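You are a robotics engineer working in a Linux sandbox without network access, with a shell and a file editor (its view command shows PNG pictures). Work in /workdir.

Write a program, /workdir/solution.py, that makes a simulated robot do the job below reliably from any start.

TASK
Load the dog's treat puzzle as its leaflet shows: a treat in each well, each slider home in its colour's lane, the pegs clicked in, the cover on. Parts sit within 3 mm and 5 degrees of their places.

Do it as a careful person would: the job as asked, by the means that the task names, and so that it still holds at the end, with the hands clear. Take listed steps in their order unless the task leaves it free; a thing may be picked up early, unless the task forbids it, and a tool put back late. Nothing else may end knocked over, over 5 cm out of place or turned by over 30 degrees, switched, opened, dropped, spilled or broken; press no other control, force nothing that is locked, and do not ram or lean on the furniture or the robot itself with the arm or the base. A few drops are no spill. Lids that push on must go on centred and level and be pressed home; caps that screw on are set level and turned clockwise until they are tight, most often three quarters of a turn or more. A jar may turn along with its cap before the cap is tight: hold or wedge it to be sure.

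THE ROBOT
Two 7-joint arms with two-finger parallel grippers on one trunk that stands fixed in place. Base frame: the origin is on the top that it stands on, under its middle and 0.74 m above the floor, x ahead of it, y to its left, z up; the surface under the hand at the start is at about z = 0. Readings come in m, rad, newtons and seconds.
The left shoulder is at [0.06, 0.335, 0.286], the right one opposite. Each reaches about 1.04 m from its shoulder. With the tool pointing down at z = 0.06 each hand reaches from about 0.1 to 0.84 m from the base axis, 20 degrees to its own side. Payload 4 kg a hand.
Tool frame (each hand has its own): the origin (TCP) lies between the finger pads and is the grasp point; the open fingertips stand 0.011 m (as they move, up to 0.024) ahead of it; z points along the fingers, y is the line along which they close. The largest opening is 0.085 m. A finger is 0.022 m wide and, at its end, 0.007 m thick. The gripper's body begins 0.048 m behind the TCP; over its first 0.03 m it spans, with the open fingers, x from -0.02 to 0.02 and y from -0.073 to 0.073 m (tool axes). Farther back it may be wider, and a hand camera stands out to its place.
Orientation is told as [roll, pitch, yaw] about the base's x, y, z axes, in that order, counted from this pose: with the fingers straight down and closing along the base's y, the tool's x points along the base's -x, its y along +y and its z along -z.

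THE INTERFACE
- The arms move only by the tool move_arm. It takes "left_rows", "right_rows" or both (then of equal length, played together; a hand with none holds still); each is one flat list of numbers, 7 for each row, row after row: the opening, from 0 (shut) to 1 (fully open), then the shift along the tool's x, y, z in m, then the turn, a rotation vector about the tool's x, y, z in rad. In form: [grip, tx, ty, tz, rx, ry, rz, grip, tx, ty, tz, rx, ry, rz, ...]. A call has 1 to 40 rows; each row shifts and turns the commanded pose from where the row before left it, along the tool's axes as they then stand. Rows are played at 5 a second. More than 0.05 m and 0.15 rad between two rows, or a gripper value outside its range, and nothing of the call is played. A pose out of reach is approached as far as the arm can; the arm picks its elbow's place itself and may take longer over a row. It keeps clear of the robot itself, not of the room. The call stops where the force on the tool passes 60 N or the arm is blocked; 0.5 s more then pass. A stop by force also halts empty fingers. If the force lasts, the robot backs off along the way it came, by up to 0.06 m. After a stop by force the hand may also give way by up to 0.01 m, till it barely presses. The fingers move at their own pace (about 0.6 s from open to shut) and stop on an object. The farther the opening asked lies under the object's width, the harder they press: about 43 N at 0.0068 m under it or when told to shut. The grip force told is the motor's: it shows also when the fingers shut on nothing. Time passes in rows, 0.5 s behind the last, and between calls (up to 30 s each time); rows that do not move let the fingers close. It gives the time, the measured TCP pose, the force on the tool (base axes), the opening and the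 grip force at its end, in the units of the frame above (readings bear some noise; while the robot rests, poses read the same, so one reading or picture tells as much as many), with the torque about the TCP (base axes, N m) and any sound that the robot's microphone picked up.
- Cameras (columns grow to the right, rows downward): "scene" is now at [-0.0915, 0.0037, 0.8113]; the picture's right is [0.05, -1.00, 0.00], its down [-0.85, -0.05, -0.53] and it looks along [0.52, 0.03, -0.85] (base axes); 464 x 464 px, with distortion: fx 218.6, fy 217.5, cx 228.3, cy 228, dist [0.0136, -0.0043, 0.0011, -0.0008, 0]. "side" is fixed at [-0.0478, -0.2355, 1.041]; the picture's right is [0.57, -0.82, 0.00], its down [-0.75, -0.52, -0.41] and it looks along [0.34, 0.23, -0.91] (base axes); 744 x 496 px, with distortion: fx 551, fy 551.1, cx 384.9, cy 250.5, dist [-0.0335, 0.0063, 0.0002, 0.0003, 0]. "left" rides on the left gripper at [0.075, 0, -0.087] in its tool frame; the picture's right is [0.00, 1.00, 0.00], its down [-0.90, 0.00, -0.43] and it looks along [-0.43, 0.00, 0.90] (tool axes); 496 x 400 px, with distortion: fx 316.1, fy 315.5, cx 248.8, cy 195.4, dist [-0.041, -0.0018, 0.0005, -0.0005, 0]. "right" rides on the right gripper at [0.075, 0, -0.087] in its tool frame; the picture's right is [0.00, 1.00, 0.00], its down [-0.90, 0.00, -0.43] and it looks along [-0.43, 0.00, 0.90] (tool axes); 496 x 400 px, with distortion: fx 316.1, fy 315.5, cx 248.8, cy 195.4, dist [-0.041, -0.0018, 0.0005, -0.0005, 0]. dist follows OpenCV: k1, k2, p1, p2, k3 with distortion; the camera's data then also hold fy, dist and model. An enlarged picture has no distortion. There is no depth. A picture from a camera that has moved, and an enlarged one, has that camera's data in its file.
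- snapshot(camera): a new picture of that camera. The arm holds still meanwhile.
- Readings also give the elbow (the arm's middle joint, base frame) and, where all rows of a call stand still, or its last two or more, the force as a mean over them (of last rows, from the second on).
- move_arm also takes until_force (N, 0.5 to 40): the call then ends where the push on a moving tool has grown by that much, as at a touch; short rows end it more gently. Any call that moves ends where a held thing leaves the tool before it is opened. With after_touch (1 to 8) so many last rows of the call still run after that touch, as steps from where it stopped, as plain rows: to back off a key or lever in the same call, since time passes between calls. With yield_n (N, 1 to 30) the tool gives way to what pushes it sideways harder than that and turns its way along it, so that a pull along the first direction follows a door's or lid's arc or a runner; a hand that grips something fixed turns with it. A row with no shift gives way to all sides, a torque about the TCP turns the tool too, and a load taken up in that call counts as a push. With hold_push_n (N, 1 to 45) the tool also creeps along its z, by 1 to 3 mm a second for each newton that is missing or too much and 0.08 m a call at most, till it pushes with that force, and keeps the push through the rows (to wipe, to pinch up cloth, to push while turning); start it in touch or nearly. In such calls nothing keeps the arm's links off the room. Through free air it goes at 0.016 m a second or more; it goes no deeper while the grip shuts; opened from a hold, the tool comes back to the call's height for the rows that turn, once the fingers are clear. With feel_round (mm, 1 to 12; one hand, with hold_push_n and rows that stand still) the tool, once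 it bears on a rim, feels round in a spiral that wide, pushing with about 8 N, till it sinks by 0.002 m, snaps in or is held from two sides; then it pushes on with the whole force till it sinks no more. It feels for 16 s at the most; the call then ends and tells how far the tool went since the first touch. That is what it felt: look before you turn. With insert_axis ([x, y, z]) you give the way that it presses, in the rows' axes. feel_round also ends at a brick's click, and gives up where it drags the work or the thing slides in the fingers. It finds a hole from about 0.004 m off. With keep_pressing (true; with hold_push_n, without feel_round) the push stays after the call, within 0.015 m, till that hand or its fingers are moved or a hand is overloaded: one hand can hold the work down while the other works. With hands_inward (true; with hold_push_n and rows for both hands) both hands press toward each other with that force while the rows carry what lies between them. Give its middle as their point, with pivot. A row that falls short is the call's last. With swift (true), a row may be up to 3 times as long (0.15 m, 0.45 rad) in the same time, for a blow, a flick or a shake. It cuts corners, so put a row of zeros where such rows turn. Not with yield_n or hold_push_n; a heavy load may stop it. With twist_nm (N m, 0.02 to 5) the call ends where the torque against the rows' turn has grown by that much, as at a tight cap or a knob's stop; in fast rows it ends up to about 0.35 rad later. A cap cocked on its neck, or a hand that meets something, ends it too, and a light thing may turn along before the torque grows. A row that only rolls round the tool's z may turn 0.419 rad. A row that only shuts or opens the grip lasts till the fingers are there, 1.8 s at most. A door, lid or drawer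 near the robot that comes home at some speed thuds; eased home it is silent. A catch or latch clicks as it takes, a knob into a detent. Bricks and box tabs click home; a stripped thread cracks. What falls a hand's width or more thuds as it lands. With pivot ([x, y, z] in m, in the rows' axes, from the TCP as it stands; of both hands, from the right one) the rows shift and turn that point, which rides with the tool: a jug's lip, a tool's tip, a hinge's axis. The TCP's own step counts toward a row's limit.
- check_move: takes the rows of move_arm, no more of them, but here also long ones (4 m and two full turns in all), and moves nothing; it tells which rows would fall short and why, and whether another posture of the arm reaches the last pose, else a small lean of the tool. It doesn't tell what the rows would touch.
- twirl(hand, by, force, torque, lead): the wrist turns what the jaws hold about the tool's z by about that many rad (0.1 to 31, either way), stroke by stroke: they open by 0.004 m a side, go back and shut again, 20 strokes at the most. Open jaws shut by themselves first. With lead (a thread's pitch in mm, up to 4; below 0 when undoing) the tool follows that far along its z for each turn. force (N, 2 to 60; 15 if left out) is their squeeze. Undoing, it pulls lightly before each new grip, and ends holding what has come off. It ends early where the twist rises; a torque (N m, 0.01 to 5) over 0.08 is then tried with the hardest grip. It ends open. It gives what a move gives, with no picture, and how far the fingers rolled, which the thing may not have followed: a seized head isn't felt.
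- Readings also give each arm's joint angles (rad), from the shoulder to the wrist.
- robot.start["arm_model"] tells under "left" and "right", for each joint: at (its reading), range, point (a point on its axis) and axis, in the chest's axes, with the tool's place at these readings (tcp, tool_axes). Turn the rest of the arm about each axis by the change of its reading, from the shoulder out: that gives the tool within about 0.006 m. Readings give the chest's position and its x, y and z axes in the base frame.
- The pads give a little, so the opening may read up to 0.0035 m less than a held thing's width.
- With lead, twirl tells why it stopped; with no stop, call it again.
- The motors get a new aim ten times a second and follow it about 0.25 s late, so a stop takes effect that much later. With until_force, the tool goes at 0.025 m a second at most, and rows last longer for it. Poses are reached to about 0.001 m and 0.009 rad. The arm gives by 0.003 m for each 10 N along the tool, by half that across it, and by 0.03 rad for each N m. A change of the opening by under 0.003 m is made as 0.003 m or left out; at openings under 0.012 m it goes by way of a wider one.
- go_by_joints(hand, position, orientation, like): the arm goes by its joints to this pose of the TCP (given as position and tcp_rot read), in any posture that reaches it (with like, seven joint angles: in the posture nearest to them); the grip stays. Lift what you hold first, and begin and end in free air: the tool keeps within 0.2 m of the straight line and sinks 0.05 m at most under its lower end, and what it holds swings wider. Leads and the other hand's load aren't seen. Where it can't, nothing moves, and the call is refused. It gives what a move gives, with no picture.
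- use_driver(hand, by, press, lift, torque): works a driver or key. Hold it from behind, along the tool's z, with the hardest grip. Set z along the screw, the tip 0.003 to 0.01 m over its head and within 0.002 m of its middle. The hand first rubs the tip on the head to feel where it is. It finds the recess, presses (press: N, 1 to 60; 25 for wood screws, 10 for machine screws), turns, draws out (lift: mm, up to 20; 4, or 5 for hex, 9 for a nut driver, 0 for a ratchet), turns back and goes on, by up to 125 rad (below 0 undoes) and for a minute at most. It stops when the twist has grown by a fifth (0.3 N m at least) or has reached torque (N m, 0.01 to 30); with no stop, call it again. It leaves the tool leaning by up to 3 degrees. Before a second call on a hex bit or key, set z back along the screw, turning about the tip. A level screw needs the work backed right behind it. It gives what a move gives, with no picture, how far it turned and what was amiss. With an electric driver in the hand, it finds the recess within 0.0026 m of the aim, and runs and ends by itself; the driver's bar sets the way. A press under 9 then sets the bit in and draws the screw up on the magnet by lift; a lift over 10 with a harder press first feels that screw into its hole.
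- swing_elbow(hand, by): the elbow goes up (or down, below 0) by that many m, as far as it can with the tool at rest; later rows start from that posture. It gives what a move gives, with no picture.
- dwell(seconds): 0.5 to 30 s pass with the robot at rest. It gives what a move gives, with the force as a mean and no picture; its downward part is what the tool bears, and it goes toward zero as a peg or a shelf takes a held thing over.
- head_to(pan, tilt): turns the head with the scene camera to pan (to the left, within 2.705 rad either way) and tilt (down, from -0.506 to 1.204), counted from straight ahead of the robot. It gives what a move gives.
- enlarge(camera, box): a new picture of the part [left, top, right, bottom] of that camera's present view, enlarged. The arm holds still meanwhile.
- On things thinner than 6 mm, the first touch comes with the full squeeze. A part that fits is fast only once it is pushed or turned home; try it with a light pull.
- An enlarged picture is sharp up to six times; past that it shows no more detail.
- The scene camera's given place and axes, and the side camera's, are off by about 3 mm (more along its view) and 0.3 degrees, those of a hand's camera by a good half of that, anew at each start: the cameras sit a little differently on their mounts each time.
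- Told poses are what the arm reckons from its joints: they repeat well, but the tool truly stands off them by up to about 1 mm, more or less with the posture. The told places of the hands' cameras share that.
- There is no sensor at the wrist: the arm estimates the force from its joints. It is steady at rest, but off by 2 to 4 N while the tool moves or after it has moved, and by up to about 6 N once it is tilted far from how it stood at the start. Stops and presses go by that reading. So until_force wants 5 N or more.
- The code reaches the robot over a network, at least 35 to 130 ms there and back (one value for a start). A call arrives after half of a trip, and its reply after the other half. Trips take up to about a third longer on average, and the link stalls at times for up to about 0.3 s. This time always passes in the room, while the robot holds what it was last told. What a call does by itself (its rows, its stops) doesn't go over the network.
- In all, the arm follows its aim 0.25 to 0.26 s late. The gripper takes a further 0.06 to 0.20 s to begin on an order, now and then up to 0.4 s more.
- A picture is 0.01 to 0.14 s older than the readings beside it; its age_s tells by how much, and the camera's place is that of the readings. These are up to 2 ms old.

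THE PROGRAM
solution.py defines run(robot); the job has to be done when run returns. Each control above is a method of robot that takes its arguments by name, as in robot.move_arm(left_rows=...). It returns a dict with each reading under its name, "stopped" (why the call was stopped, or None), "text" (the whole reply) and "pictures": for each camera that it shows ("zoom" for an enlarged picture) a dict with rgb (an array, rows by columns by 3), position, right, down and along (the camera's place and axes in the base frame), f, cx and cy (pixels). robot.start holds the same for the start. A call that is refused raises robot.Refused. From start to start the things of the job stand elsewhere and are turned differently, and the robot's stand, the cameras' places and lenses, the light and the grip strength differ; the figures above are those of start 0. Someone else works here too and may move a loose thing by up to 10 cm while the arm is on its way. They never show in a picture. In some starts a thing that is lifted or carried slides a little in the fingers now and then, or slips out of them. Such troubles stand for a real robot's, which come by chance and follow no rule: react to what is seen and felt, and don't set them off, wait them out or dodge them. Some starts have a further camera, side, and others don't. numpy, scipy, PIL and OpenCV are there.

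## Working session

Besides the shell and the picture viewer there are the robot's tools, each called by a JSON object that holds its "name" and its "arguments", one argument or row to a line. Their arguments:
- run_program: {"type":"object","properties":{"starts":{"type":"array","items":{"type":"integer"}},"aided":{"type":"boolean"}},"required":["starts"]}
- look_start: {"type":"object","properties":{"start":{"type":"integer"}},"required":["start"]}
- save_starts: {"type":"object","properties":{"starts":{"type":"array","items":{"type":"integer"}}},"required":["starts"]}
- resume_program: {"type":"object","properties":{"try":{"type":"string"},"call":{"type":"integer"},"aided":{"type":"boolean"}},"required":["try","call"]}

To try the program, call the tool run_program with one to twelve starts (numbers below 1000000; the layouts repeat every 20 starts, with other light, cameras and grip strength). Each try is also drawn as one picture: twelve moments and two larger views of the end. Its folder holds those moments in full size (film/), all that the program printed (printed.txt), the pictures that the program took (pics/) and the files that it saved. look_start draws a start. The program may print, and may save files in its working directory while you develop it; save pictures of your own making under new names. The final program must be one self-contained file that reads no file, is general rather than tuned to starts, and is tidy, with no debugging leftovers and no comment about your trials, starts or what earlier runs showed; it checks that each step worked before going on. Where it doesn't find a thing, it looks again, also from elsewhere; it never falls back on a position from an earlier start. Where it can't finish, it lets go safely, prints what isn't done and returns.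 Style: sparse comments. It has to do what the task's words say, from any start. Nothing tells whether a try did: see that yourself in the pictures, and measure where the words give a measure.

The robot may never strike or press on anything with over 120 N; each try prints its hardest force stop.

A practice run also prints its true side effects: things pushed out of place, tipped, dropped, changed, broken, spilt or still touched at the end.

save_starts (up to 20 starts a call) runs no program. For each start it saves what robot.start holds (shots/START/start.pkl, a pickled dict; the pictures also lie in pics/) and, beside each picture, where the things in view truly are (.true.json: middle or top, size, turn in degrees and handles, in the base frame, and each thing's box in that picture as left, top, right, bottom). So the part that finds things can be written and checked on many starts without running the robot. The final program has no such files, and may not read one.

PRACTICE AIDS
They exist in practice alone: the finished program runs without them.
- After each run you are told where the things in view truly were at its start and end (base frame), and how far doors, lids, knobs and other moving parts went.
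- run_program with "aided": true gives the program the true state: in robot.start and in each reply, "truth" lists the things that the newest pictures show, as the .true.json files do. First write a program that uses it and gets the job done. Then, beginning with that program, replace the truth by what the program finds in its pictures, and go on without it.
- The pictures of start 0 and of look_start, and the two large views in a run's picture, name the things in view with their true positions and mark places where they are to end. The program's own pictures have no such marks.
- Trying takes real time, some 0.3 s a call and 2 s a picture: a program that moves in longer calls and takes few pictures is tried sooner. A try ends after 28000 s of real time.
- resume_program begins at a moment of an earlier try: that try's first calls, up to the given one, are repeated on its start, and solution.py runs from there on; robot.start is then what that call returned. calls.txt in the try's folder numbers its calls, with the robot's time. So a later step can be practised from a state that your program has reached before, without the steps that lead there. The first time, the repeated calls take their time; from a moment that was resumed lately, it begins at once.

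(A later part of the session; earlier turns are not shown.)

```bash
cd /workdir && sed -n 520,930p solution.py
```

```text
        guess = ranked[k][random.integers(len(ranked[k]))][2]
        point = origin(guess if random.random() < 0.5 else best) + random.normal(0, 3, 3) * [1, 1, 0]
        attempt(frame(guess[:3, :3], point), k == 0)
    quality, pose = max(fits, key=lambda fit: fit[0])
    return pose, quality


# ---------------------------------------------------------------- the puzzle, in its own frame

LANES = (-93., -31., 31.)
DOT_Y, HOLE_Y, WELL_Y, LIP_Y, END_Y = -54.5, 0.5, 43.5, -22.5, 72.5
WELL_FLOOR, LANE_FLOOR, PUZZLE_TOP = 7., 26., 38.
WELLS = [(x, WELL_Y) for x in (*LANES, 96.)]
UP, ALONG = np.array([0, 0, 1.]), np.array([0, 1., 0])


class Place:
    """Where a part belongs. Its last stretch there runs along way, and is so long."""

    def __init__(self, name, kind, home, way=-UP, stretch=0):
        self.name, self.kind, self.home, self.way, self.stretch = name, kind, np.array(home), way, stretch

    def short_by(self, point):
        return (self.home - point) @ self.way

    def nearest(self, point):
        return self.home - self.way * np.clip(self.short_by(point), 0, self.stretch)


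STEPS = [[Place(f'a treat in well {k + 1}', TREAT, (x, y, 15)) for k, (x, y) in enumerate(WELLS)],
         [Place(f'the {kind.name} home', kind, (x, 44, 41), ALONG, 112) for kind, x in zip(SLIDERS, LANES)],
         [Place(f'the peg behind the {kind.name}', PEG, (x, HOLE_Y, 36), -UP, 10.5) for kind, x in zip(SLIDERS, LANES)],
         [Place('the cover on', COVER, (*WELLS[3], 50.5), -UP, 8)]]
PLACES = [place for step in STEPS for place in step]
LOCKED_BY = dict(zip(STEPS[2], STEPS[1]))


def puzzle_height(x, y):
    off_lane = np.min([np.abs(x - lane) for lane in LANES], 0)
    sunk = (off_lane < np.where(y < LIP_Y, 23, 18)) & (y < END_Y) | (np.hypot(x - WELLS[3][0], y - WELL_Y) < 24)
    height = np.where(sunk, LANE_FLOOR, PUZZLE_TOP)
    height[np.min([np.hypot(x - well, y - WELL_Y) for well, _ in WELLS], 0) < 16] = WELL_FLOOR
    return height * ((np.abs(x) < 130) & (np.abs(y) < 87.5))


def puzzle_edges():
    """Points on the puzzle's edges, their directions, and which lie on ovals: wells, holes, dots and the paw print."""
    ovals = [(*WELLS[3], PUZZLE_TOP, 24, 24)] + [(x, y, LANE_FLOOR, 16.1, 16.1) for x, y in WELLS]
    ovals += [(92.1, -51.3, PUZZLE_TOP, 11.9, 11.1)]
    ovals += [(92.1 + x, y, PUZZLE_TOP, 5, 6.9) for x, y in ((-17.5, -39.55), (-7, -28.65), (7, -28.65), (17.5, -39.55))]
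    lines = [(-128, 87.5, 128, 87.5), (-130, -85, -130, 85), (130, -85, 130, 85), (56, -87.5, 128, -87.5)]
    for x in LANES:
        ovals += [(x, DOT_Y, LANE_FLOOR, 13.5, 13.5), (x, HOLE_Y, LANE_FLOOR, 5, 5)]
        lines += [(x - 16, END_Y, x + 16, END_Y)]
        for side in (-1, 1):
            lines += [(x + 17.9 * side, LIP_Y, x + 17.9 * side, END_Y), (x + 22.9 * side, -86, x + 22.9 * side, LIP_Y)]
    edges = []
    for x, y, z, half_x, half_y in ovals:
        axes = np.array([half_x, half_y, 0])
        edges += [(p * axes + [x, y, z], np.cross(p, UP) * axes / half_x, True) for p in ring(1, 0, 10 + int(1.5 * half_x))]
    for x0, y0, x1, y1 in lines:
        start, span = np.array([x0, y0, PUZZLE_TOP]), np.array([x1 - x0, y1 - y0, 0])
        edges += [(start + span * s / norm(span), span / norm(span), False) for s in np.arange(3, norm(span) - 2, 6)]
    return [np.array(column) for column in zip(*edges)]


EDGE_POINTS, EDGE_WAYS, EDGE_ROUND = puzzle_edges()


def in_sight(view, puzzle, points):
    """Which points the puzzle's own rims do not hide."""
    eye, shown = apply(inv(puzzle), origin(view.pose)[None])[0], np.ones(len(points), bool)
    for level, margin in ((LANE_FLOOR, 0.5), (PUZZLE_TOP, 1.5)):
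        rim = points + (eye - points) * (level - points[:, 2:]) / (eye[2] - points[:, 2:])
        free = np.all([puzzle_height(*(rim + step)[:, :2].T) < level for step in ring(margin, 0, 4)], 0)
        shown &= free | (points[:, 2] > level - 1)
    return shown


def match_puzzle(view, pose, reach):
    """Puzzle edges in sight, and the picture's edges that go with them. Straight ones are easily mistaken from afar."""
    use = in_sight(view, pose, EDGE_POINTS) & view.sees(view.project(apply(pose, EDGE_POINTS)))
    if reach > 1.5 and np.count_nonzero(use & EDGE_ROUND) > 50:
        use &= EDGE_ROUND
    points = EDGE_POINTS[use]
    pixels = view.project(apply(pose, points))
    normals = (view.project(apply(pose, points + EDGE_WAYS[use])) - pixels) @ [[0, -1], [1, 0]]
    normals /= norm(normals, axis=1, keepdims=True) + 1e-9
    scale = view.scale(apply(pose, points.mean(0, keepdims=True) if use.any() else EDGE_POINTS[:1]))[0]
    edges, strength, ok = snap_to_edges(view, pixels, normals, reach * scale)
    return points[ok], normals[ok] / scale, edges[ok], strength[ok]


def fit_puzzle(views, guess, slack=(6, 6, 1, 0, 0, 3), mount_slack=np.zeros(6), reaches=(6, 4, 3, 2, 1.2, 1, 0.8)):
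    """The puzzle's pose, a correction to the camera's mount, and the quality of the fit."""
    def unpack(x):
        moved, mount = [copy.copy(view) for view in views], nudge(x[6:] * mount_slack)
        for view in moved:
            view.pose = view.pose @ mount
        return moved, guess @ nudge(x[:6] * slack), mount

    def misfit(x):
        moved, pose, _ = unpack(x)
        return np.concatenate([np.sum((view.project(apply(pose, points)) - edges) * normals, 1)
                               for view, (points, normals, edges, _) in zip(moved, seen)])

    x = np.zeros(12)
    for reach in reaches:
        moved, pose, _ = unpack(x)
        seen = [match_puzzle(view, pose, reach) for view in moved]
        weights = np.concatenate([entry[-1] for entry in seen])
        if len(weights) < 20:
            return guess, np.eye(4), 0.
        x = robust_solve(misfit, x, weights / 20, max(0.3, reach / 3))
    return (*unpack(x)[1:], float(np.mean(weights / (1 + (misfit(x) / 0.5) ** 4))))


def find_puzzle(views, last=None):
    """Tries where it last was, and each pair of coloured patches that lie as its dots do."""
    def dots(kind):
        found = []
        for view in views:
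            _, _, stats, centres = cv2.connectedComponentsWithStats((tint(view, kind) > 0).astype(np.uint8))
            for area, centre in zip(stats[1:, cv2.CC_STAT_AREA], centres[1:]):
                point = view.locate(centre, LANE_FLOOR)[0]
                if 150 < area / view.scale(point) ** 2 < 800:
                    found.append(point)
        return found

    guesses, fits = [] if last is None else [last], []
    for (x0, firsts), (x1, seconds) in itertools.combinations(zip(LANES, map(dots, SLIDERS)), 2):
        for first, second in itertools.product(firsts, seconds):
            heading = np.degrees(np.arctan2(*(second - first)[1::-1]))
            guess = shift(*(first + second) / 2) @ turn('z', heading) @ shift(-(x0 + x1) / 2, -DOT_Y, -LANE_FLOOR)
            if abs(norm(second - first) / (x1 - x0) - 1) < 0.07 and all(norm(origin(guess - other)) > 3 for other in guesses):
                guesses.append(guess)
    for guess in guesses:
        view = min(views, key=lambda view: norm(view.project(origin(guess)) - view.centre + [0, 60]))
        fits.append(fit_puzzle([view], guess))
    pose, _, quality = max(fits, key=lambda fit: fit[2], default=(None, None, 0))
    if quality < 0.25:
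        raise Retry('the puzzle is not seen')
    return shift(z=-pose[2, 3]) @ pose


def fit_in_well(place, views, puzzle):
    """A treat that lies flat in a well shows as a bright, red disc with a dark gap around it. Its far edge is sharp."""
    shifts = grid(range(-11, 12), range(-11, 12), (0,)) / 2
    centres, contrast, edge = shifts[norm(shifts, axis=1) < 5.6] + place.home, 0, 0

    def levels(view, pattern):
        points = (centres[:, None] + pattern).reshape(-1, 3)
        values = view.sample(np.log(view.rgb[..., 0] + 4) + 3 * view.redness, view.project(apply(puzzle, points)))
        return np.ma.array(values, mask=~in_sight(view, puzzle, points)).reshape(len(centres), -1)

    for view in views:
        disc_level = levels(view, np.r_[ring(9, 8, 16), ring(4, 8, 6)]).mean(1)
        contrast += (disc_level - levels(view, ring(14.2, 6, 32)).mean(1)).filled(0) / len(views)
        eye = (origin(inv(puzzle) @ view.pose) - place.home) * [1, 1, 0]
        far = ring(1, 0) @ eye < 0.3 * norm(eye)
        steps = np.tanh(2 * (levels(view, ring(12.5, 6)[far]) - levels(view, ring(14, 6)[far])))
        edge += steps.filled(0).sum(1) / (steps.count(1) + 4)
    return puzzle @ shift(*centres[edge.argmax()]), 0.25 + contrast[edge.argmax()]


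def fit_in_place(place, views, puzzle, near):
    """The pose of a part that sits on the last stretch to its place, and the quality of the fit."""
    if place.kind is TREAT:
        return fit_in_well(place, views, puzzle)
    slides, fits = place.kind in SLIDERS, []
    slack = (0.7, 6.5, 0.5, 0.4, 0.4, 1.5) if slides else (1.5, 1.5, 6.5, 3, 3, 2)
    for guess in np.unique([place.nearest(near + slides * step * place.way) for step in range(-32, 33, 8)], axis=0):
        pose, quality = refit_part(place.kind, views, puzzle @ shift(*guess), slack, puzzle)
        point = origin(inv(puzzle) @ pose)
        fits.append((pose, quality * (norm(point - place.nearest(point)) < 3 and tilt(pose) < 12)))
    return max(fits, key=lambda fit: fit[1])


# ---------------------------------------------------------------- the table top

CELL, CORNER = 2., np.array([-200., -860.])
FLOOR_PLAN = np.dstack([*(np.mgrid[:480, :800] * CELL + CORNER[:, None, None]), np.zeros((480, 800))])
BOARD_TOP, STAND_TOP, TALL = 10., 24., 900.
POSTS = [(0, 0, 52), (60, 330, 52), (60, -330, 52)]


def cells(points):
    index = np.rint((points[..., :2] - CORNER) / CELL).astype(int)
    return index[..., 0].clip(0, FLOOR_PLAN.shape[0] - 1), index[..., 1].clip(0, FLOOR_PLAN.shape[1] - 1)


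def plan_in(pose):
    return np.moveaxis(apply(inv(pose), FLOOR_PLAN)[..., :2], -1, 0)


def rectangle(pose, half_x, half_y):
    x, y = plan_in(pose)
    return (np.abs(x) < half_x) & (np.abs(y) < half_y)


def overhead(view, image, height, missing):
    """The image as laid on a level plane at that height."""
    points = FLOOR_PLAN + [0, 0, height]
    pixels = view.project(points)
    return np.where(view.sees(pixels) & (view.scale(points) > 0), view.sample(image, pixels), missing)


def mosaic(views, feature, height):
    layers = np.array([overhead(view, feature(view).astype(np.float32), height, np.nan) for view in views])
    distance = np.array([norm(FLOOR_PLAN - origin(view.pose), axis=-1) for view in views]) + 1e4 * np.isnan(layers)
    return np.nan_to_num(np.take_along_axis(layers, distance.argmin(0)[None], 0)[0])


def greenness(view):
    return np.minimum(hue_near(view, 122, 66), (view.saturation - 0.06) / 0.05)


class Part:
    """A part on the table; place is set while it is on the last stretch to that place."""

    def __init__(self, kind, pose, place=None):
        self.kind, self.pose, self.place = kind, pose, place

    def pieces(self):
        return [apply(self.pose, piece) for piece in self.kind.pieces]


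class Scene:
    """Heights of everything on the table, and the loose parts."""

    def __init__(self):
        self.puzzle, self.boards, self.stands, self.leaflets = None, [], [], []
        self.wall = 440.
        self.loose, self.filled = [], []
        self.draw_fixtures()

    def read_fixtures(self, views):
        self.read_boards(views)
        self.read_leaflets(views)
        x, y = plan_in(np.eye(4))
        wood = mosaic(views, lambda view: view.warmth > 0.45, 0)[(x[:, 0] > 200) & (x[:, 0] < 420)].mean(0) > 0.5
        self.wall = y[0][wood].max(initial=self.wall)
        self.draw_fixtures()

    def draw_fixtures(self):
        """Until the table has been seen, all of it counts as taken up."""
        x, y = plan_in(np.eye(4))
        height = np.zeros_like(x) if self.leaflets else np.where(x > 440, 270., 80.)
        for board in self.boards:
            height[rectangle(board, 110, 120)] = BOARD_TOP
        for stand in self.stands:
            height[rectangle(stand, 75, 15)] = STAND_TOP
        for leaflet in self.leaflets:
            depth, across = plan_in(leaflet)
            height = np.maximum(height, np.where((depth > 0) & (np.abs(across) < 215), np.minimum(2 * depth + 4, 270), 0))
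        for post_x, post_y, radius in POSTS:
            height[np.hypot(x - post_x, y - post_y) < radius] = TALL if post_y == 0 else 340
        height[(y > self.wall) | (x > max((leaflet[0, 3] for leaflet in self.leaflets), default=470) + 185)] = TALL
        self.fixtures = height

    def read_boards(self, views):
        green = mosaic(views, lambda view: greenness(view) > 0, BOARD_TOP)
        solid = cv2.morphologyEx((green > 0.5).astype(np.uint8), cv2.MORPH_OPEN, disc(2))
        count, labels = cv2.connectedComponents(cv2.dilate(solid, disc(4)))
        self.boards, self.stands = [], []
        for label in range(1, count):
            centre, size, angle = cv2.minAreaRect(FLOOR_PLAN[(labels == label) & (solid > 0), :2].astype(np.float32))
            if 180 < min(size) and max(size) < 280:
                self.boards.append(shift(*centre) @ turn('z', angle + 90 * (size[0] > size[1])))
                for quarter in range(0, 360, 90):
                    stand = self.boards[-1] @ turn('z', quarter) @ shift(y=60)
                    if green[rectangle(stand, 70, 9)].mean() < 0.15:
                        self.stands.append(stand)

    def read_leaflets(self, views):
        """Their feet are the two long edges where wood gives way to paper."""
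        paper = mosaic(views, lambda view: np.clip((0.5 - view.saturation) / 0.15, 0, 1) * (greenness(view) < 0), 0)
        edges = []
        for angle in np.arange(-12, 12.1, 0.75):
            turned = paper[cells(apply(turn('z', angle), FLOOR_PLAN))].astype(np.float32)
            step = cv2.blur(np.roll(turned, -2, 0) - np.roll(turned, 2, 0), (int(420 / CELL), 3))
            step[(FLOOR_PLAN[..., 0] < 330) | (FLOOR_PLAN[..., 0] > 620)] = 0
            edges += [(step[row, column], turn('z', angle) @ shift(*FLOOR_PLAN[row, column]))
                      for column, row in enumerate(step.argmax(0)) if step[row, column] > 0.25]
        self.leaflets = []
        for _, pose in sorted(edges, key=lambda edge: -edge[0]):
            if len(self.leaflets) < 2 and all(abs(pose[1, 3] - other[1, 3]) > 400 for other in self.leaflets):
                self.leaflets.append(pose)

    def ground_at(self, points):
        if self.puzzle is None:
            return self.fixtures[cells(points)]
        x, y, _ = np.moveaxis(apply(inv(self.puzzle), points), -1, 0)
        return np.maximum(self.fixtures[cells(points)], puzzle_height(x, y))

    def in_puzzle(self, point):
        return apply(inv(self.puzzle), point[None])[0]

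    def on_puzzle(self, part):
        return np.all(np.abs(self.in_puzzle(origin(part.pose))[:2]) < [130, 87.5])

    def others(self, without=None):
        seated = [Part(place.kind, self.puzzle @ shift(*place.home)) for place in self.filled]
        return seated + [part for part in self.loose if part is not without]

    def tick_off(self, part):
        self.loose.remove(part)
        self.filled.append(part.place)

    def reopen(self, place):
        self.filled.remove(place)
        self.loose.append(Part(place.kind, self.puzzle @ shift(*place.home), place))
        return self.loose[-1]

    def heights(self, without=None):
        height = self.ground_at(FLOOR_PLAN)
        for part in self.others(without):
            for piece in part.pieces():
                mask = np.zeros(height.shape, np.uint8)
                cv2.fillConvexPoly(mask, cv2.convexHull(np.c_[cells(piece)[::-1]].astype(np.int32)), 1)
                height = np.maximum(height, mask * piece[:, 2].max())
        return height

    def gaps(self, kind, pose):
        """How far the part's lowest point is over the ground: at least and at most, given the map's edges."""
        points = apply(pose, kind.points)
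        ground = self.ground_at(points[:, None] + ring(3, 0, 6))
        return (points[:, 2] - ground.max(1)).min(), (points[:, 2] - ground.min(1)).min(), np.ptp(ground) > 0

    def doubt(self, kind, pose):
        """Against a pose that floats, sinks in, or leans with nothing to lean on."""
        least, most, on_step = self.gaps(kind, pose)
        resting = min(abs(tilt(pose) - angle) for angle in kind.rests) < 4
        return min(0.2, 0.02 * max(0, least - 2, -most - 2)) + (0 if resting else 0.05 if on_step else 0.15)

    def settle(self, kind, pose):
        """Sets a pose that is nearly at rest exactly so, and spins a round part so that its y is level."""
        axis = pose[:3, 2] * (-1 if kind is TREAT and pose[2, 2] < 0 else 1)
        lean, swing = np.degrees([np.arccos(np.clip(axis[2], -1, 1)), np.arctan2(axis[1], axis[0])])
        rest = min(kind.rests, key=lambda angle: abs(angle - lean))
        resting = abs(rest - lean) < 4
        if kind not in SLIDERS:
            pose = shift(*origin(pose)) @ turn('z', swing) @ turn('y', rest if resting else lean)
        elif lean < 4:
            pose = shift(*origin(pose)) @ turn('z', np.degrees(np.arctan2(pose[1, 0], pose[0, 0])))
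        least, most, _ = self.gaps(kind, pose)
        drop = np.clip(0, least, most)
        return shift(z=-drop) @ pose if abs(drop) < 4 else pose

    def mask(self, view, puzzle=False):
        """Hides the leaflets and the robot's posts, which look like pegs, and if asked the puzzle's top."""
        if puzzle:
            view.hide(apply(self.puzzle, grid((-130, 130), (-87.5, 87.5), (PUZZLE_TOP,))))
        for leaflet in self.leaflets:
            view.hide(apply(leaflet, np.r_[grid((-1.5, 190), (-215, 215), (0,)), grid((100,), (-215, 215), (200,))]))
        for x, y, radius in POSTS:
            view.hide(lathe((radius, 0), (radius, min(250, view.pose[2, 3] - 80))) + [x, y, 0])
        return view

    def sightings(self, views, kind, on_puzzle):
        """Places that look like that kind, the likeliest first."""
        x, y = plan_in(np.eye(4))
        allowed = (self.fixtures < 20) & (x > -30) & (y < self.wall - 20) & (y > self.wall - 1170)
        allowed &= rectangle(self.puzzle, 130, 87.5) if on_puzzle else ~rectangle(self.puzzle, 134, 92)
        height, found = (LANE_FLOOR if on_puzzle else 7) + {TREAT: 9, PEG: 11, COVER: 22}.get(kind, 7), []
        for view in views:
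            standing = spots(overhead(view, tint(view, kind), height, -2), 1 / CELL, kind) * allowed
            standing = np.minimum(standing, 1.5) + 0.05 * standing
            for _ in range(10):
                peak = np.unravel_index(standing.argmax(), standing.shape)
                if standing[peak] < 0.25:
                    break
                point = FLOOR_PLAN[peak] + [0, 0, height]
                found.append((standing[peak] - norm((point - origin(view.pose))[:2]) / view.pose[2, 3], point))
                standing[np.hypot(x - point[0], y - point[1]) < 1.6 * kind.radius] = 0
        return [point for _, point in sorted(found, key=lambda entry: -entry[0])]

    def missing(self, kind):
        return sum(place.kind is kind for place in PLACES) - sum(part.kind is kind for part in self.others())

    def vacant(self, kind, point):
        """Whether no known part is there, other than a treat in a well under something else."""
        return all(norm((point - origin(part.pose))[:2]) > 0.6 * part.kind.radius + 4
                   or part.kind is TREAT and kind is not TREAT and point[2] > LANE_FLOOR for part in self.others())

    def lacks(self, part):
        return self.missing(part.kind) and self.vacant(part.kind, origin(part.pose))

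    def candidates(self, views, kind, on_puzzle, spare):
        """What may be the missing parts of that kind, with rough poses, the likeliest first."""
        missing, tried, found = self.missing(kind), [], []
        for point in self.sightings(views, kind, on_puzzle) if missing else []:
            if sum(quality > 0.75 for _, quality in found) > missing + spare - 4 or len(tried) > missing + 5 * spare:
                break
            if self.vacant(kind, point) and all(norm(point - other) > 1.3 * kind.radius for other in tried):
                tried.append(point)
                showing = [view for view in views if view.sees(view.project(ring(kind.spot, 0, 8) + point)).mean() > 0.6]
                showing.sort(key=lambda view: -view.scale(point))
                pose, quality = shift(*point), 0
                with contextlib.suppress(Retry):
                    pose, quality = find_pose(kind, showing[:3], point, self.doubt, effort=0)
                # The lips of a lane hide a slider's outline, which spoils the fit.
                found.append((shift(*point) if on_puzzle and kind in SLIDERS and pose[2, 3] < LANE_FLOOR else pose, quality))
        return [Part(kind, pose) for pose, _ in sorted(found, key=lambda fit: -fit[1])][:missing + spare]


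# ---------------------------------------------------------------- keeping clear

FINGER_POINTS = np.r_[grid((-11, -4, 4, 11), (0, 7), (0,)), grid((-11, 0, 11), (0, 12), (-7, -15, -24, -33)),
                      grid((-15, 0, 15), (10, 30), (-46,))]
BODY_POINTS = np.r_[grid((-20, 20), range(-40, 41, 20), (-48,)), grid((-20, 20), (-70, -55, 55, 70), (-65, -90)),
```

```bash
cd /workdir && sed -n 930,1400p solution.py
```

```text
BODY_POINTS = np.r_[grid((-20, 20), range(-40, 41, 20), (-48,)), grid((-20, 20), (-70, -55, 55, 70), (-65, -90)),
                    grid((-52, -35), (-25, 0, 25), (-80, -100, -122)), grid((64, 81, 98), (-14, 14), (-82, -99, -116)),
                    grid((50, 80), (-46, 0, 46), (-135, -170)), ring(38, -100, 10),
                    np.vstack([ring(48, z, 10) for z in (-150, -200, -255, -310)])]
JOINT_POINTS = 54 * np.r_[ring(1, 0, 8), ring(0.7, -0.7, 6), [[0, 0, -1]]]


def finger_points(width):
    one = FINGER_POINTS + origin(shift(0, width / 2, fingertip(width)))[..., None, :]
    return np.concatenate([one, one * [1, -1, 1]], -2)


@functools.cache
def load_points(kind):
    """Points all through a part, too close together for a knob to pass between them."""
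    chords = np.vstack([np.linspace(piece[::3, None], piece[::3], 7).reshape(-1, 3) for piece in kind.pieces])
    return np.r_[kind.points[::3], chords[np.unique(np.rint(chords / 10), axis=0, return_index=True)[1]]]


def park_pose(arm, scene):
    return shift(330, scene.wall - 105 if arm.side > 0 else -470, 330) @ turn('z', 90 * arm.side) @ DOWN


def way_out(poses):
    """The direction nearest to up that keeps a part between the pads."""
    closing = poses[..., :3, 1]
    way = UP - closing * closing[..., 2:]
    return way / (norm(way, axis=-1, keepdims=True) + 1e-9)


class Space:
    """What an arm may not touch: the scene, grown by margins, and the other arm."""

    def __init__(self, scene, arms, without=None):
        self.bare = scene.heights(without).astype(np.float32)
        self.tight, self.roomy, self.wide = (cv2.dilate(self.bare, disc(margin / CELL)) for margin in (2, 6, 10))
        self.wall, self.parks = scene.wall, {arm: park_pose(arm, scene) for arm in arms}

    @staticmethod
    def gap(heights, points):
        return (points[..., 2] - heights[cells(points)]).min(-1)

    def body_gap(self, arm, joints, poses):
        elbow, wrist, _ = arm.forward(joints)
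        links = [joint[:, None] + JOINT_POINTS for joint in (elbow, (elbow + wrist) / 2, wrist)]
        points = np.concatenate([apply(poses, BODY_POINTS)] + links, 1)
        other = next(origin(pose) for key, pose in self.parks.items() if key is not arm)
        crowded = (arm.side * (points[..., 1] - other[1]) < 125) & (points[..., 2] > other[2] - 50)
        walled = (elbow[:, 1] > self.wall - 95) | (wrist[:, 1] > self.wall - 78)
        return np.where(crowded.any(-1) | walled, -1, self.gap(self.wide, points))

    def finger_cost(self, poses, width, room):
        """The cost of being near things, for fingers that come in with so much room and close to that width."""
        points = np.concatenate([apply(poses, finger_points(width + extra)) for extra in {0, room}], 1)
        points = np.concatenate([points + step * way_out(poses)[:, None] for step in (0, 12)], 1)
        return np.select([self.gap(heights, points) >= 1.2 for heights in (self.roomy, self.tight, self.bare)], [0, 2, 7], np.inf)

    def arm_cost(self, arm, poses, costs, back=35):
        """Adds the cost of holding each tool pose and of leaving it by that much; also gives the joints."""
        total, joints = np.full(len(poses), np.inf), np.zeros((len(poses), 7))
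        ok = np.flatnonzero(np.isfinite(costs))
        away = frame(origin=back * way_out(poses[ok])) @ poses[ok]
        q = arm.inverse(poses[ok])
        backed = arm.inverse(away, q)
        reached = np.abs(q - backed).max(1) < 40
        ok, q, away, backed = ok[reached], q[reached], away[reached], backed[reached]
        body = np.minimum(self.body_gap(arm, q, poses[ok]), self.body_gap(arm, backed, away))
        strain = np.clip(np.abs(q[:, 3:]) - [134, 120, 95, 125], 0, None).sum(1) / 15
        total[ok], joints[ok] = np.where(body >= 4, costs[ok] + strain + np.clip(20 - body, 0, None) / 10, np.inf), q
        return total, joints

    def rate(self, arm, poses, width, room=0, back=35):
        return self.arm_cost(arm, poses, self.finger_cost(poses, width, room), back)

    def clearance(self, arm, joints, load):
        poses = arm.forward(joints)[2]
        tips = apply(poses, np.r_[finger_points(arm.width), load])
        return np.minimum(self.body_gap(arm, joints, poses), self.gap(self.roomy, tips)), origin(poses)

    def passable(self, arm, start, end, load):
        steps = int(np.abs(end - start).max() / 1.5) + 3
        gaps, path = self.clearance(arm, np.linspace(start, end, steps), load)
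        away = np.min([norm(path - path[k], axis=1) for k in (0, -1)], 0)
        direct = norm(path - np.linspace(path[0], path[-1], steps), axis=1).max() < 170
        direct &= path[:, 2].min() > min(path[0, 2], path[-1, 2]) - 40
        return direct and (gaps >= np.minimum(min(gaps[0], gaps[-1], 4) - 3 + 0.15 * away, 15)).all()

    def route(self, arm, goal, load, random, spread):
        """Joint waypoints to the goal, if any: the shortest free path through raised and scattered stops."""
        start = arm.joints * [1, 1, 0, 1, 1, 1, 1]
        scatter = random.uniform(-1, 1, (150, 7)) * [15, 15, 0, 20, 15, 20, 15] - [0, 10, 0, 0, 0, 0, 0]
        stops = [start + (goal - start) * random.random((150, 7)) + spread * scatter]
        for joints in (start, goal):
            pose = arm.forward(joints)[2]
            stops.append(arm.inverse(shift(z=np.array([30, 70, 130, 200])) @ pose, joints))
            stops.append(arm.inverse(pose @ shift(z=np.array([-50, -110])), joints))
        stops = np.vstack(stops)
        stops = stops[((stops > JOINT_LOW) & (stops < JOINT_HIGH) & (np.abs(stops[:, 5:6]) > 8)).all(1)]
        nodes = np.vstack([arm.joints, goal, stops[self.clearance(arm, stops, load)[0] > 15]])
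        lengths, free = 15 + norm(nodes[:, None] - nodes, axis=-1), set()
        for _ in range(800):
            onward, path = dijkstra(lengths, indices=1, return_predecessors=True)[1], [0]
            while path[-1] not in (1, -9999):
                path.append(onward[path[-1]])
            if path[-1] != 1:
                break
            for leg in zip(path, path[1:]):
                if leg not in free and not self.passable(arm, *nodes[list(leg)], load):
                    lengths[leg] = lengths[leg[::-1]] = np.inf
                    break
                free.add(leg)
            else:
                return list(nodes[path[1:]])
        return []


# ---------------------------------------------------------------- choosing grasps

SPINS = turn('z', np.arange(0, 360, 15))
RELEASE = 7.


class Grip:
    """A way to hold a part: the tool's pose in its frame, and whether it can be put into the puzzle so."""

    def __init__(self, tips, width, cost, final=False, slants=(0,)):
        self.tool, self.width, self.cost, self.final = tips @ shift(z=-fingertip(width)), width, cost, final
        self.slants = np.array(slants)


def grips(kind):
    """Lean is about the closing axis; side shifts the pads across the part; sink is how low the tips' corner goes."""
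    def corner(lean):
        return 11 * abs(np.sin(np.radians(lean)))

    def across(lean, height, side=0, depth=0):
        return shift(z=height) @ turn('y', lean) @ DOWN @ shift(side, 0, depth)

    def from_side(lean, height, sink):
        return across(lean, height, depth=(sink - corner(lean - 90)) / corner(lean) * 11)

    def lengthwise(width, sinks, cost):
        return [Grip(turn('x', 90) @ turn('z', flip) @ DOWN @ shift(side, 0, sink), width, cost + abs(side) / 4)
                for flip, side, sink in grid((0, 180), (0, 5, -5), sinks)]

    if kind is PEG:
        found = [Grip(across(lean, 4), 22, abs(abs(lean) - 42) / 10 + 2 * (lean > 0), True)
                 for lean in (-36, -42, -48, 36, 42, 48)]
        found += [Grip(across(lean, 5), 22, 0.5, True) for lean in (0, 18, -18)]
        found += [Grip(from_side(sign * lean, height, sink), 22, abs(lean - 90) / 20 + abs(height - 8) / 3 + (8.5 - sink) / 1.5)
                  for sign, lean, height, sink in grid((1, -1), range(42, 139, 12), (0, 8, 16), (8.5, 5.5, 2.5))
                  if sink > 5 or abs(lean - 90) < 15]
        found += [Grip(from_side(sign * lean, 23, sink), 22, 6 + (8.5 - sink) / 1.5)
                  for sign, lean, sink in grid((1, -1), (66, 78, 90, 102), (8.5, 4))]
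        found += [Grip(from_side(sign * lean, -24, sink), 10, 5 + (7 - sink) / 1.5)
                  for sign, lean, sink in grid((1, -1), (90, 102, 114, 126), (7, 3))]
        return found + lengthwise(48, (8, 4), 4)
    if kind is TREAT:
        slants = {-2.5: (0, 8, -8, 15, -15), 0.5: (0, 8, -8), 2.7: (0,)}
        found = [Grip(across(lean, max(sink, corner(lean) - 6.5), side), 26, abs(lean) / 7 + (sink + 2.5) / 1.5 + abs(side) / 2,
                      abs(lean) <= 24 and not side, slants[sink] if abs(lean) <= 24 else (0,))
                 for lean, sink, side in grid(range(-48, 49, 12), slants, (0, 4, -4))]
        found += [Grip(from_side(sign * lean, 0, sink), 26, 4 + (9 - sink) / 2)
                  for sign, lean, sink in grid((1, -1), range(54, 127, 12), (9, 5, 2.4))]
        return found + lengthwise(16, (6, 1), 6)
    found = [Grip(turn('z', spin) @ across(lean, (10.5 if kind is COVER else -0.5) + 0.8 * corner(lean)), 2 * kind.grip_radius,
                  abs(lean) / 7 + 3 * abs(np.cos(np.radians(spin))), abs(lean) <= 24 and abs(spin % 180 - 90) <= 30)
             for spin, lean in grid(range(0, 360, 15) if kind in SLIDERS else (90,), range(-48, 49, 12))]
    # The rest are for a part that has fallen over.
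    if kind is COVER:
        return found + [Grip(across(sign * lean, -13, depth=9), 47, lean / 7) for sign, lean in grid((1, -1), range(66, 109, 6))]
    return found + [Grip(turn('z', spin) @ across(sign * lean, -11.5, depth=4), 45 if spin % 180 else 56, lean / 7)
                    for spin, sign, lean in grid(range(0, 360, 90), (1, -1), range(84, 133, 12))]


GRIPS = {kind: grips(kind) for kind in (TREAT, PEG, COVER, *SLIDERS)}
Grasp = collections.namedtuple('Grasp', 'cost arm grip tool opening joints')


def find_grasps(space, kind, pose, finals=False, scatter=np.zeros, step=15, skew=np.eye(4)):
    """The best way for each arm to take the part with each grip, cheapest first."""
    grips = [grip for grip in GRIPS[kind] if grip.final or not finals]
    ends = turn('y', [0, 180] if kind is TREAT and tilt(pose) > 55 else [0])
    spins = (ends[:, None] @ turn('z', [0] if kind in SLIDERS else np.arange(0, 360, step))).reshape(-1, 1, 4, 4)
    tools = [(spins @ turn('x', grip.slants) @ grip.tool).reshape(-1, 4, 4) for grip in grips]
    index = np.repeat(np.arange(len(grips)), list(map(len, tools)))
    costs = np.concatenate([np.tile(grip.cost + np.abs(grip.slants) / 4, len(spins)) for grip in grips])
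    tools = np.concatenate(tools) @ skew
    poses = pose @ tools
    keep = (np.abs(poses[:, 2, 1]) < 0.55) & (poses[:, 2, 2] < -0.5)
    tools, poses, index, costs = tools[keep], poses[keep], index[keep], costs[keep]
    widths, rooms = np.array([grip.width for grip in grips])[index], (18, 8)
    table = np.array([space.finger_cost(poses, widths, room) + 2 * k for k, room in enumerate(rooms)])
    costs = costs + table.min(0) + 3 * np.abs(poses[:, 2, 1]) + scatter(len(costs))
    openings, found = widths + np.take(rooms, table.argmin(0)), {}
    for arm in space.parks:
        total, joints = space.arm_cost(arm, poses, costs)
        for k in np.argsort(total)[:np.isfinite(total).sum()]:
            if (arm, index[k]) not in found:
                found[arm, index[k]] = Grasp(total[k], arm, grips[index[k]], tools[k], openings[k], joints[k])
    return sorted(found.values(), key=lambda grasp: grasp.cost)


def best_carry(space, grasps, goals, limit=np.inf):
    """The cheapest grasp with a goal; goals gives poses and prices for a part's pose in the tool's frame."""
    best = limit, None, None
    for grasp in grasps[:30]:
        poses, prices = goals(inv(grasp.grip.tool))
        if len(poses) and grasp.cost + prices.min() < best[0]:
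            costs, joints = space.rate(grasp.arm, poses @ grasp.grip.tool, grasp.grip.width, RELEASE)
            costs += grasp.cost + prices + np.abs(joints - grasp.joints).max(1) / 150
            if costs.min() < best[0]:
                best = costs.min(), grasp, poses[costs.argmin()]
    return best


def entries(place, puzzle):
    """The poses at which a part may be let go of over its place, and their prices."""
    lifts, prices = {TREAT: ((15, 20, 26.5, 29.5), (0, 0.3, 3, 4)), PEG: ((6, 8), (0, 1))}.get(place.kind, ((0,), (0,)))
    x, y, z = place.home
    y, spins = (DOT_Y - 4, SPINS[::12]) if place.kind in SLIDERS else (y, SPINS)
    return (puzzle @ shift(x, y, z + np.array(lifts))[:, None] @ spins).reshape(-1, 4, 4), np.repeat(prices, len(spins))


def set_downs(kind, held):
    """The poses over the origin at which a part so held may be let go of, and their prices."""
    poses = frame((SPINS[::2, None] @ turn('y', np.arange(-54, 55, 6)) @ DOWN @ held)[..., :3, :3].reshape(-1, 3, 3))
    lean, on_side = tilt(poses), np.abs(tilt(poses) - 90)
    if kind is PEG:
        prices = np.where(on_side < 10, on_side / 3, np.inf)
    elif kind is TREAT:
        prices = np.select([on_side > 47, on_side < 4], [(90 - on_side) / 10, 9], np.inf)
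    else:
        prices = np.where(lean < (25 if kind is COVER else 75), lean / 5, np.inf)
    poses, prices = poses[np.isfinite(prices)], prices[np.isfinite(prices)]
    return shift(z=0.7 - apply(poses, kind.points)[..., 2].min(-1)) @ poses, prices


def free_spots(scene, part):
    """Level places with room around them, the handiest first."""
    height, radius = scene.heights(part).astype(np.float32), part.kind.radius
    level = cv2.dilate(height, disc((radius + 6) / CELL)) == cv2.erode(height, disc((radius + 6) / CELL))
    roomy = cv2.dilate(height, disc((radius + 24) / CELL)) <= np.minimum(height + 10, BOARD_TOP)
    x, y = plan_in(np.eye(4))
    good = (level & roomy & (x > 140) & (x < 460) & (y > scene.wall - 1100))[::8, ::8]
    points = (FLOOR_PLAN + height[..., None] * UP)[::8, ::8][good]
    spots = []
    for point in points[np.argsort(norm(points - origin(part.pose), axis=1) + norm(points - origin(scene.puzzle), axis=1))]:
        if all(norm(point - other) > 35 for other in spots):
            spots.append(point)
    return spots[:20]


def plan_stage(scene, space, part, grasps, entry, limit):
    """A carry to a free spot from which the part is easy to put in."""
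    kind, best = part.kind, (limit, None, None)
    rests = SPINS[::2] @ turn('y', 90) if kind is PEG else SPINS[:1]
    rests = shift(z=-apply(rests[0], kind.points)[:, 2].min()) @ rests

    def goals(held):
        poses, prices = set_downs(kind, held)
        return shift(*spot) @ poses, prices + onward[(poses[:, :3, 2] @ rests[:, :3, 2].T).argmax(1)]

    for spot in free_spots(scene, part):
        onward = np.array([best_carry(space, find_grasps(space, kind, shift(*spot) @ rest, True), lambda _: entry)[0]
                           for rest in rests])
        best = min(best, best_carry(space, grasps, goals, best[0]), key=lambda carry: carry[0])
        if best[0] < grasps[0].cost + 5:
            break
    return best


# ---------------------------------------------------------------- moving and looking

NOTHING = np.zeros((0, 3))


class Hold:
    """A part in a hand, with its pose in the tool's frame: as it was gripped and as it was last seen."""

    def __init__(self, arm, part, pose):
        self.arm, self.part, self.kind, self.width = arm, part, part.kind, arm.width
        self.gripped = self.pose = pose

    def place(self):
        return self.arm.pose @ self.pose


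class Bench:
    def __init__(self, robot):
        self.robot, self.scene = robot, Scene()
        self.arms = self.left, self.right = Arm(robot, 'left'), Arm(robot, 'right')
        self.hold, self.setbacks, self.random = None, 0, np.random.default_rng(0)

    def scatter(self, count):
        """Added to costs, so that a choice which failed is not made again and again."""
        return min(self.setbacks, 3) * self.random.random(count)

    def space(self, without=None):
        return Space(self.scene, self.arms, without)

    def holds(self, arm):
        return self.hold is not None and self.hold.arm is arm

    def check_hold(self):
        hold = self.hold
        if hold and hold.arm.width < hold.width - 3:
            self.hold = None
            raise Retry(f'the {hold.kind.name} slipped out')

    def travel(self, arm, pose, joints=None):
        self.park(self.right if arm is self.left else self.left)
        self.go(arm, pose, joints)

    def go(self, arm, pose, joints=None):
        goal = arm.inverse(pose, joints)
        if np.isnan(goal).any():
            raise Retry(f'the {arm.name} arm does not reach there')
        load = apply(self.hold.pose, load_points(self.hold.kind)) if self.holds(arm) else NOTHING
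        space = self.space()
        stops = next(filter(None, (space.route(arm, goal, load, self.random, spread) for spread in (1, 1.5, 2, 3) * 4)), None)
        if not stops:
            raise Retry(f'the {arm.name} arm has no free way')
        for stop in stops:
            arm.swing(stop)
            self.check_hold()

    def park(self, arm):
        pose = park_pose(arm, self.scene)
        if norm(origin(pose - arm.pose)) > 10:
            self.go(arm, pose)

    def use(self, arm, opening):
        if arm.opening != opening and not self.holds(arm):
            arm.grip(opening)

    def wake(self):
        for arm in self.arms:
            arm.line(shift(-20, 0, max(0, 350 - arm.pose[2, 3])) @ arm.pose)
        for arm in sorted(self.arms, key=lambda arm: -abs(arm.pose[1, 3])):
            joints = arm.inverse(shift(340, 280 * arm.side, 350) @ turn('z', 180) @ DOWN)
            joints[6] = np.clip(arm.joints[6], -140, 140)
            arm.swing(joints)

    def survey(self, x=330):
        """Takes pictures of the whole table, and finds the puzzle and the fixtures in them."""
        taken = []
        for arm, stops in ((self.right, (-405, -155)), (self.left, (345, 95, -125))):
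            self.use(arm, FULL_OPENING)
            for y in stops:
                self.travel(arm, shift(x, y, 330) @ turn('z', 90 * arm.side) @ DOWN)
                taken.append((arm, arm.look()))
        views = [view for _, view in taken]
        self.scene.puzzle = find_puzzle(views, self.scene.puzzle)
        self.scene.read_fixtures(views)
        for arm in self.arms:
            if not arm.calibrated:
                self.calibrate(arm)
        for arm, view in taken:
            view.pose = view.told @ arm.mount
        self.scene.read_fixtures(views)
        return [self.scene.mask(view) for view in views]

    def calibrate(self, arm):
        """Finds how the hand's camera really sits, from the puzzle seen all round."""
        self.use(arm, FULL_OPENING)
        x, y, _ = origin(self.scene.puzzle)
        views = []
        for roll, height in list(zip((-135, -45, 45, 135), (200, 140, 200, 140)))[::1 if arm.joints[6] < 0 else -1]:
            for z in (height, 260):
                joints = arm.inverse(shift(min(x, 350), y, z) @ turn('z', 180) @ DOWN)
                if np.isfinite(joints).all():
                    joints[6] = roll
                    self.travel(arm, arm.forward(joints)[2], joints)
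                    views.append(arm.look())
                    break
        pose, mount, quality = fit_puzzle(views, find_puzzle(views), (6, 6, 0.1, 0, 0, 3), np.array([2, 2, 3, .2, .2, .2]))
        if quality < 0.5:
            raise Retry('the puzzle is not seen well')
        arm.mount, arm.calibrated, self.scene.puzzle = mount, True, pose

    def refit_puzzle(self, arm):
        """Measures the puzzle's pose from where the hand is."""
        view = arm.look()
        for part in self.scene.others():
            for piece in part.pieces() if part.kind is not TREAT else []:
                view.hide(piece)
        if self.hold:
            for piece in self.hold.kind.pieces:
                view.hide(apply(self.hold.place(), 1.05 * piece))
        fits = [fit_puzzle([view], self.scene.puzzle @ shift(*step), (4, 4, 0.3, 0, 0, 2), reaches=(4, 3, 2, 1.2, 0.8))
                for step in np.r_[np.zeros((1, 3)), ring(3, 0, 4)]]
        pose, _, quality = max(fits, key=lambda fit: fit[2])
        if quality < 0.4:
            raise Retry('the puzzle is not where it was')
        self.scene.puzzle = shift(z=-pose[2, 3]) @ pose

    def vantages(self, arm, point, without, count, on_puzzle):
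        """Tool poses that show the point from different sides and, if asked, much of the puzzle."""
        space = self.space(without)
        x, y, z, yaw = grid(range(-180, 181, 30), range(-180, 181, 30), (150, 210), range(0, 360, 45)).T
        poses = shift(point[0] + x, point[1] + y, z) @ turn('z', yaw) @ DOWN
        pixels = arm.camera.project(apply(inv(poses), point[None])[:, 0])
        sight = origin(poses @ arm.camera.pose) - point
        slant = np.degrees(np.arctan2(norm(sight[:, :2], axis=1), sight[:, 2]))
        keep = (np.abs(pixels - [248, 150]) < [160, 75]).all(1) & (slant > 10) & (slant < 38) & (poses[:, 0, 3] > 100)
        poses, sight, slant = poses[keep], sight[keep], slant[keep]
        costs, joints = space.rate(arm, poses, FULL_OPENING, back=0)
        line = point + sight[:, None] / sight[:, None, 2:] * np.arange(4, 120, 4)[:, None]
        costs += np.abs(slant - 30) / 8 + 3 * (space.gap(space.wide, line) < 0) + poses[:, 2, 3] / 100
        if on_puzzle:
            pixels = arm.camera.project(apply(inv(poses) @ self.scene.puzzle, EDGE_POINTS[::5]))
            costs += 15 * np.clip(0.6 - (np.abs(pixels - [248, 130]) < [240, 125]).all(-1).mean(-1), 0, None)
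        ways, chosen, last = sight / norm(sight, axis=1, keepdims=True), [], arm.joints
        for _ in range(count):
            total = costs + np.abs(joints - last).max(1) / 60
            for other in chosen:
                total += 12 * np.clip(0.8 - norm(ways - ways[other], axis=1), 0, None)
            if np.isfinite(total).any():
                chosen.append(total.argmin())
                last = joints[chosen[-1]]
        return poses[chosen]

    def close_views(self, part, on_puzzle):
        """Enlarged pictures of a part; on the puzzle, each is first aligned with the puzzle."""
        point, views = origin(part.pose), []
        arm = self.left if point[1] > self.scene.wall - 600 else self.right
        self.use(arm, FULL_OPENING)
        for pose in self.vantages(arm, point, part, 2 if part.place else 3, on_puzzle):
            self.travel(arm, pose)
            views.append(self.scene.mask(arm.look(point, part.kind.radius + 30), not on_puzzle))
            if on_puzzle:
                self.refit_puzzle(arm)
                views[-1].puzzle = self.scene.puzzle
        for view in views if on_puzzle else []:
            view.pose, view.puzzle = self.scene.puzzle @ inv(view.puzzle) @ view.pose, self.scene.puzzle
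        return views

    def find_in_place(self, part, views):
        """If the part is on the last stretch to a place, measures it there and gives the fit's quality."""
        scene, kind = self.scene, part.kind
        near, part.place = scene.in_puzzle(origin(part.pose)), None
        for place in PLACES:
            if place.kind is kind and place not in scene.filled and norm((place.nearest(near) - near)[:2]) < 12:
                pose, quality = fit_in_place(place, views, scene.puzzle, near)
                if quality > (0.78 if kind in SLIDERS else 0.55):
                    part.pose, part.place = pose, place
                    return quality
                if kind is TREAT:
                    raise Retry('the well is empty')
        return 0

    def inspect(self, part):
        """Measures a part's pose from close by, and gives the fit's quality."""
        scene, kind, on_puzzle = self.scene, part.kind, self.scene.on_puzzle(part)
        views = self.close_views(part, on_puzzle)
        quality = self.find_in_place(part, views)
        if quality:
            return quality
        pose, quality = find_pose(kind, views, origin(part.pose), scene.doubt)
        if quality < (0.62 if on_puzzle else 0.5):
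            raise Retry(f'the {kind.name} is not seen well')
        part.pose = scene.settle(kind, pose)
        return kind in SLIDERS and self.find_in_place(part, views) or quality

    def take_stock(self):
        """Finds every part that is not yet in its place. A poor fit counts only where no better one shows."""
        scene, kinds = self.scene, (RED, BLUE, COVER, YELLOW, PEG, TREAT)
        known, scene.loose = scene.loose, []
        for attempt, x in enumerate(np.roll((330, 260, 385), -(self.setbacks // 2))):
            views, doubtful = self.survey(x), []
```

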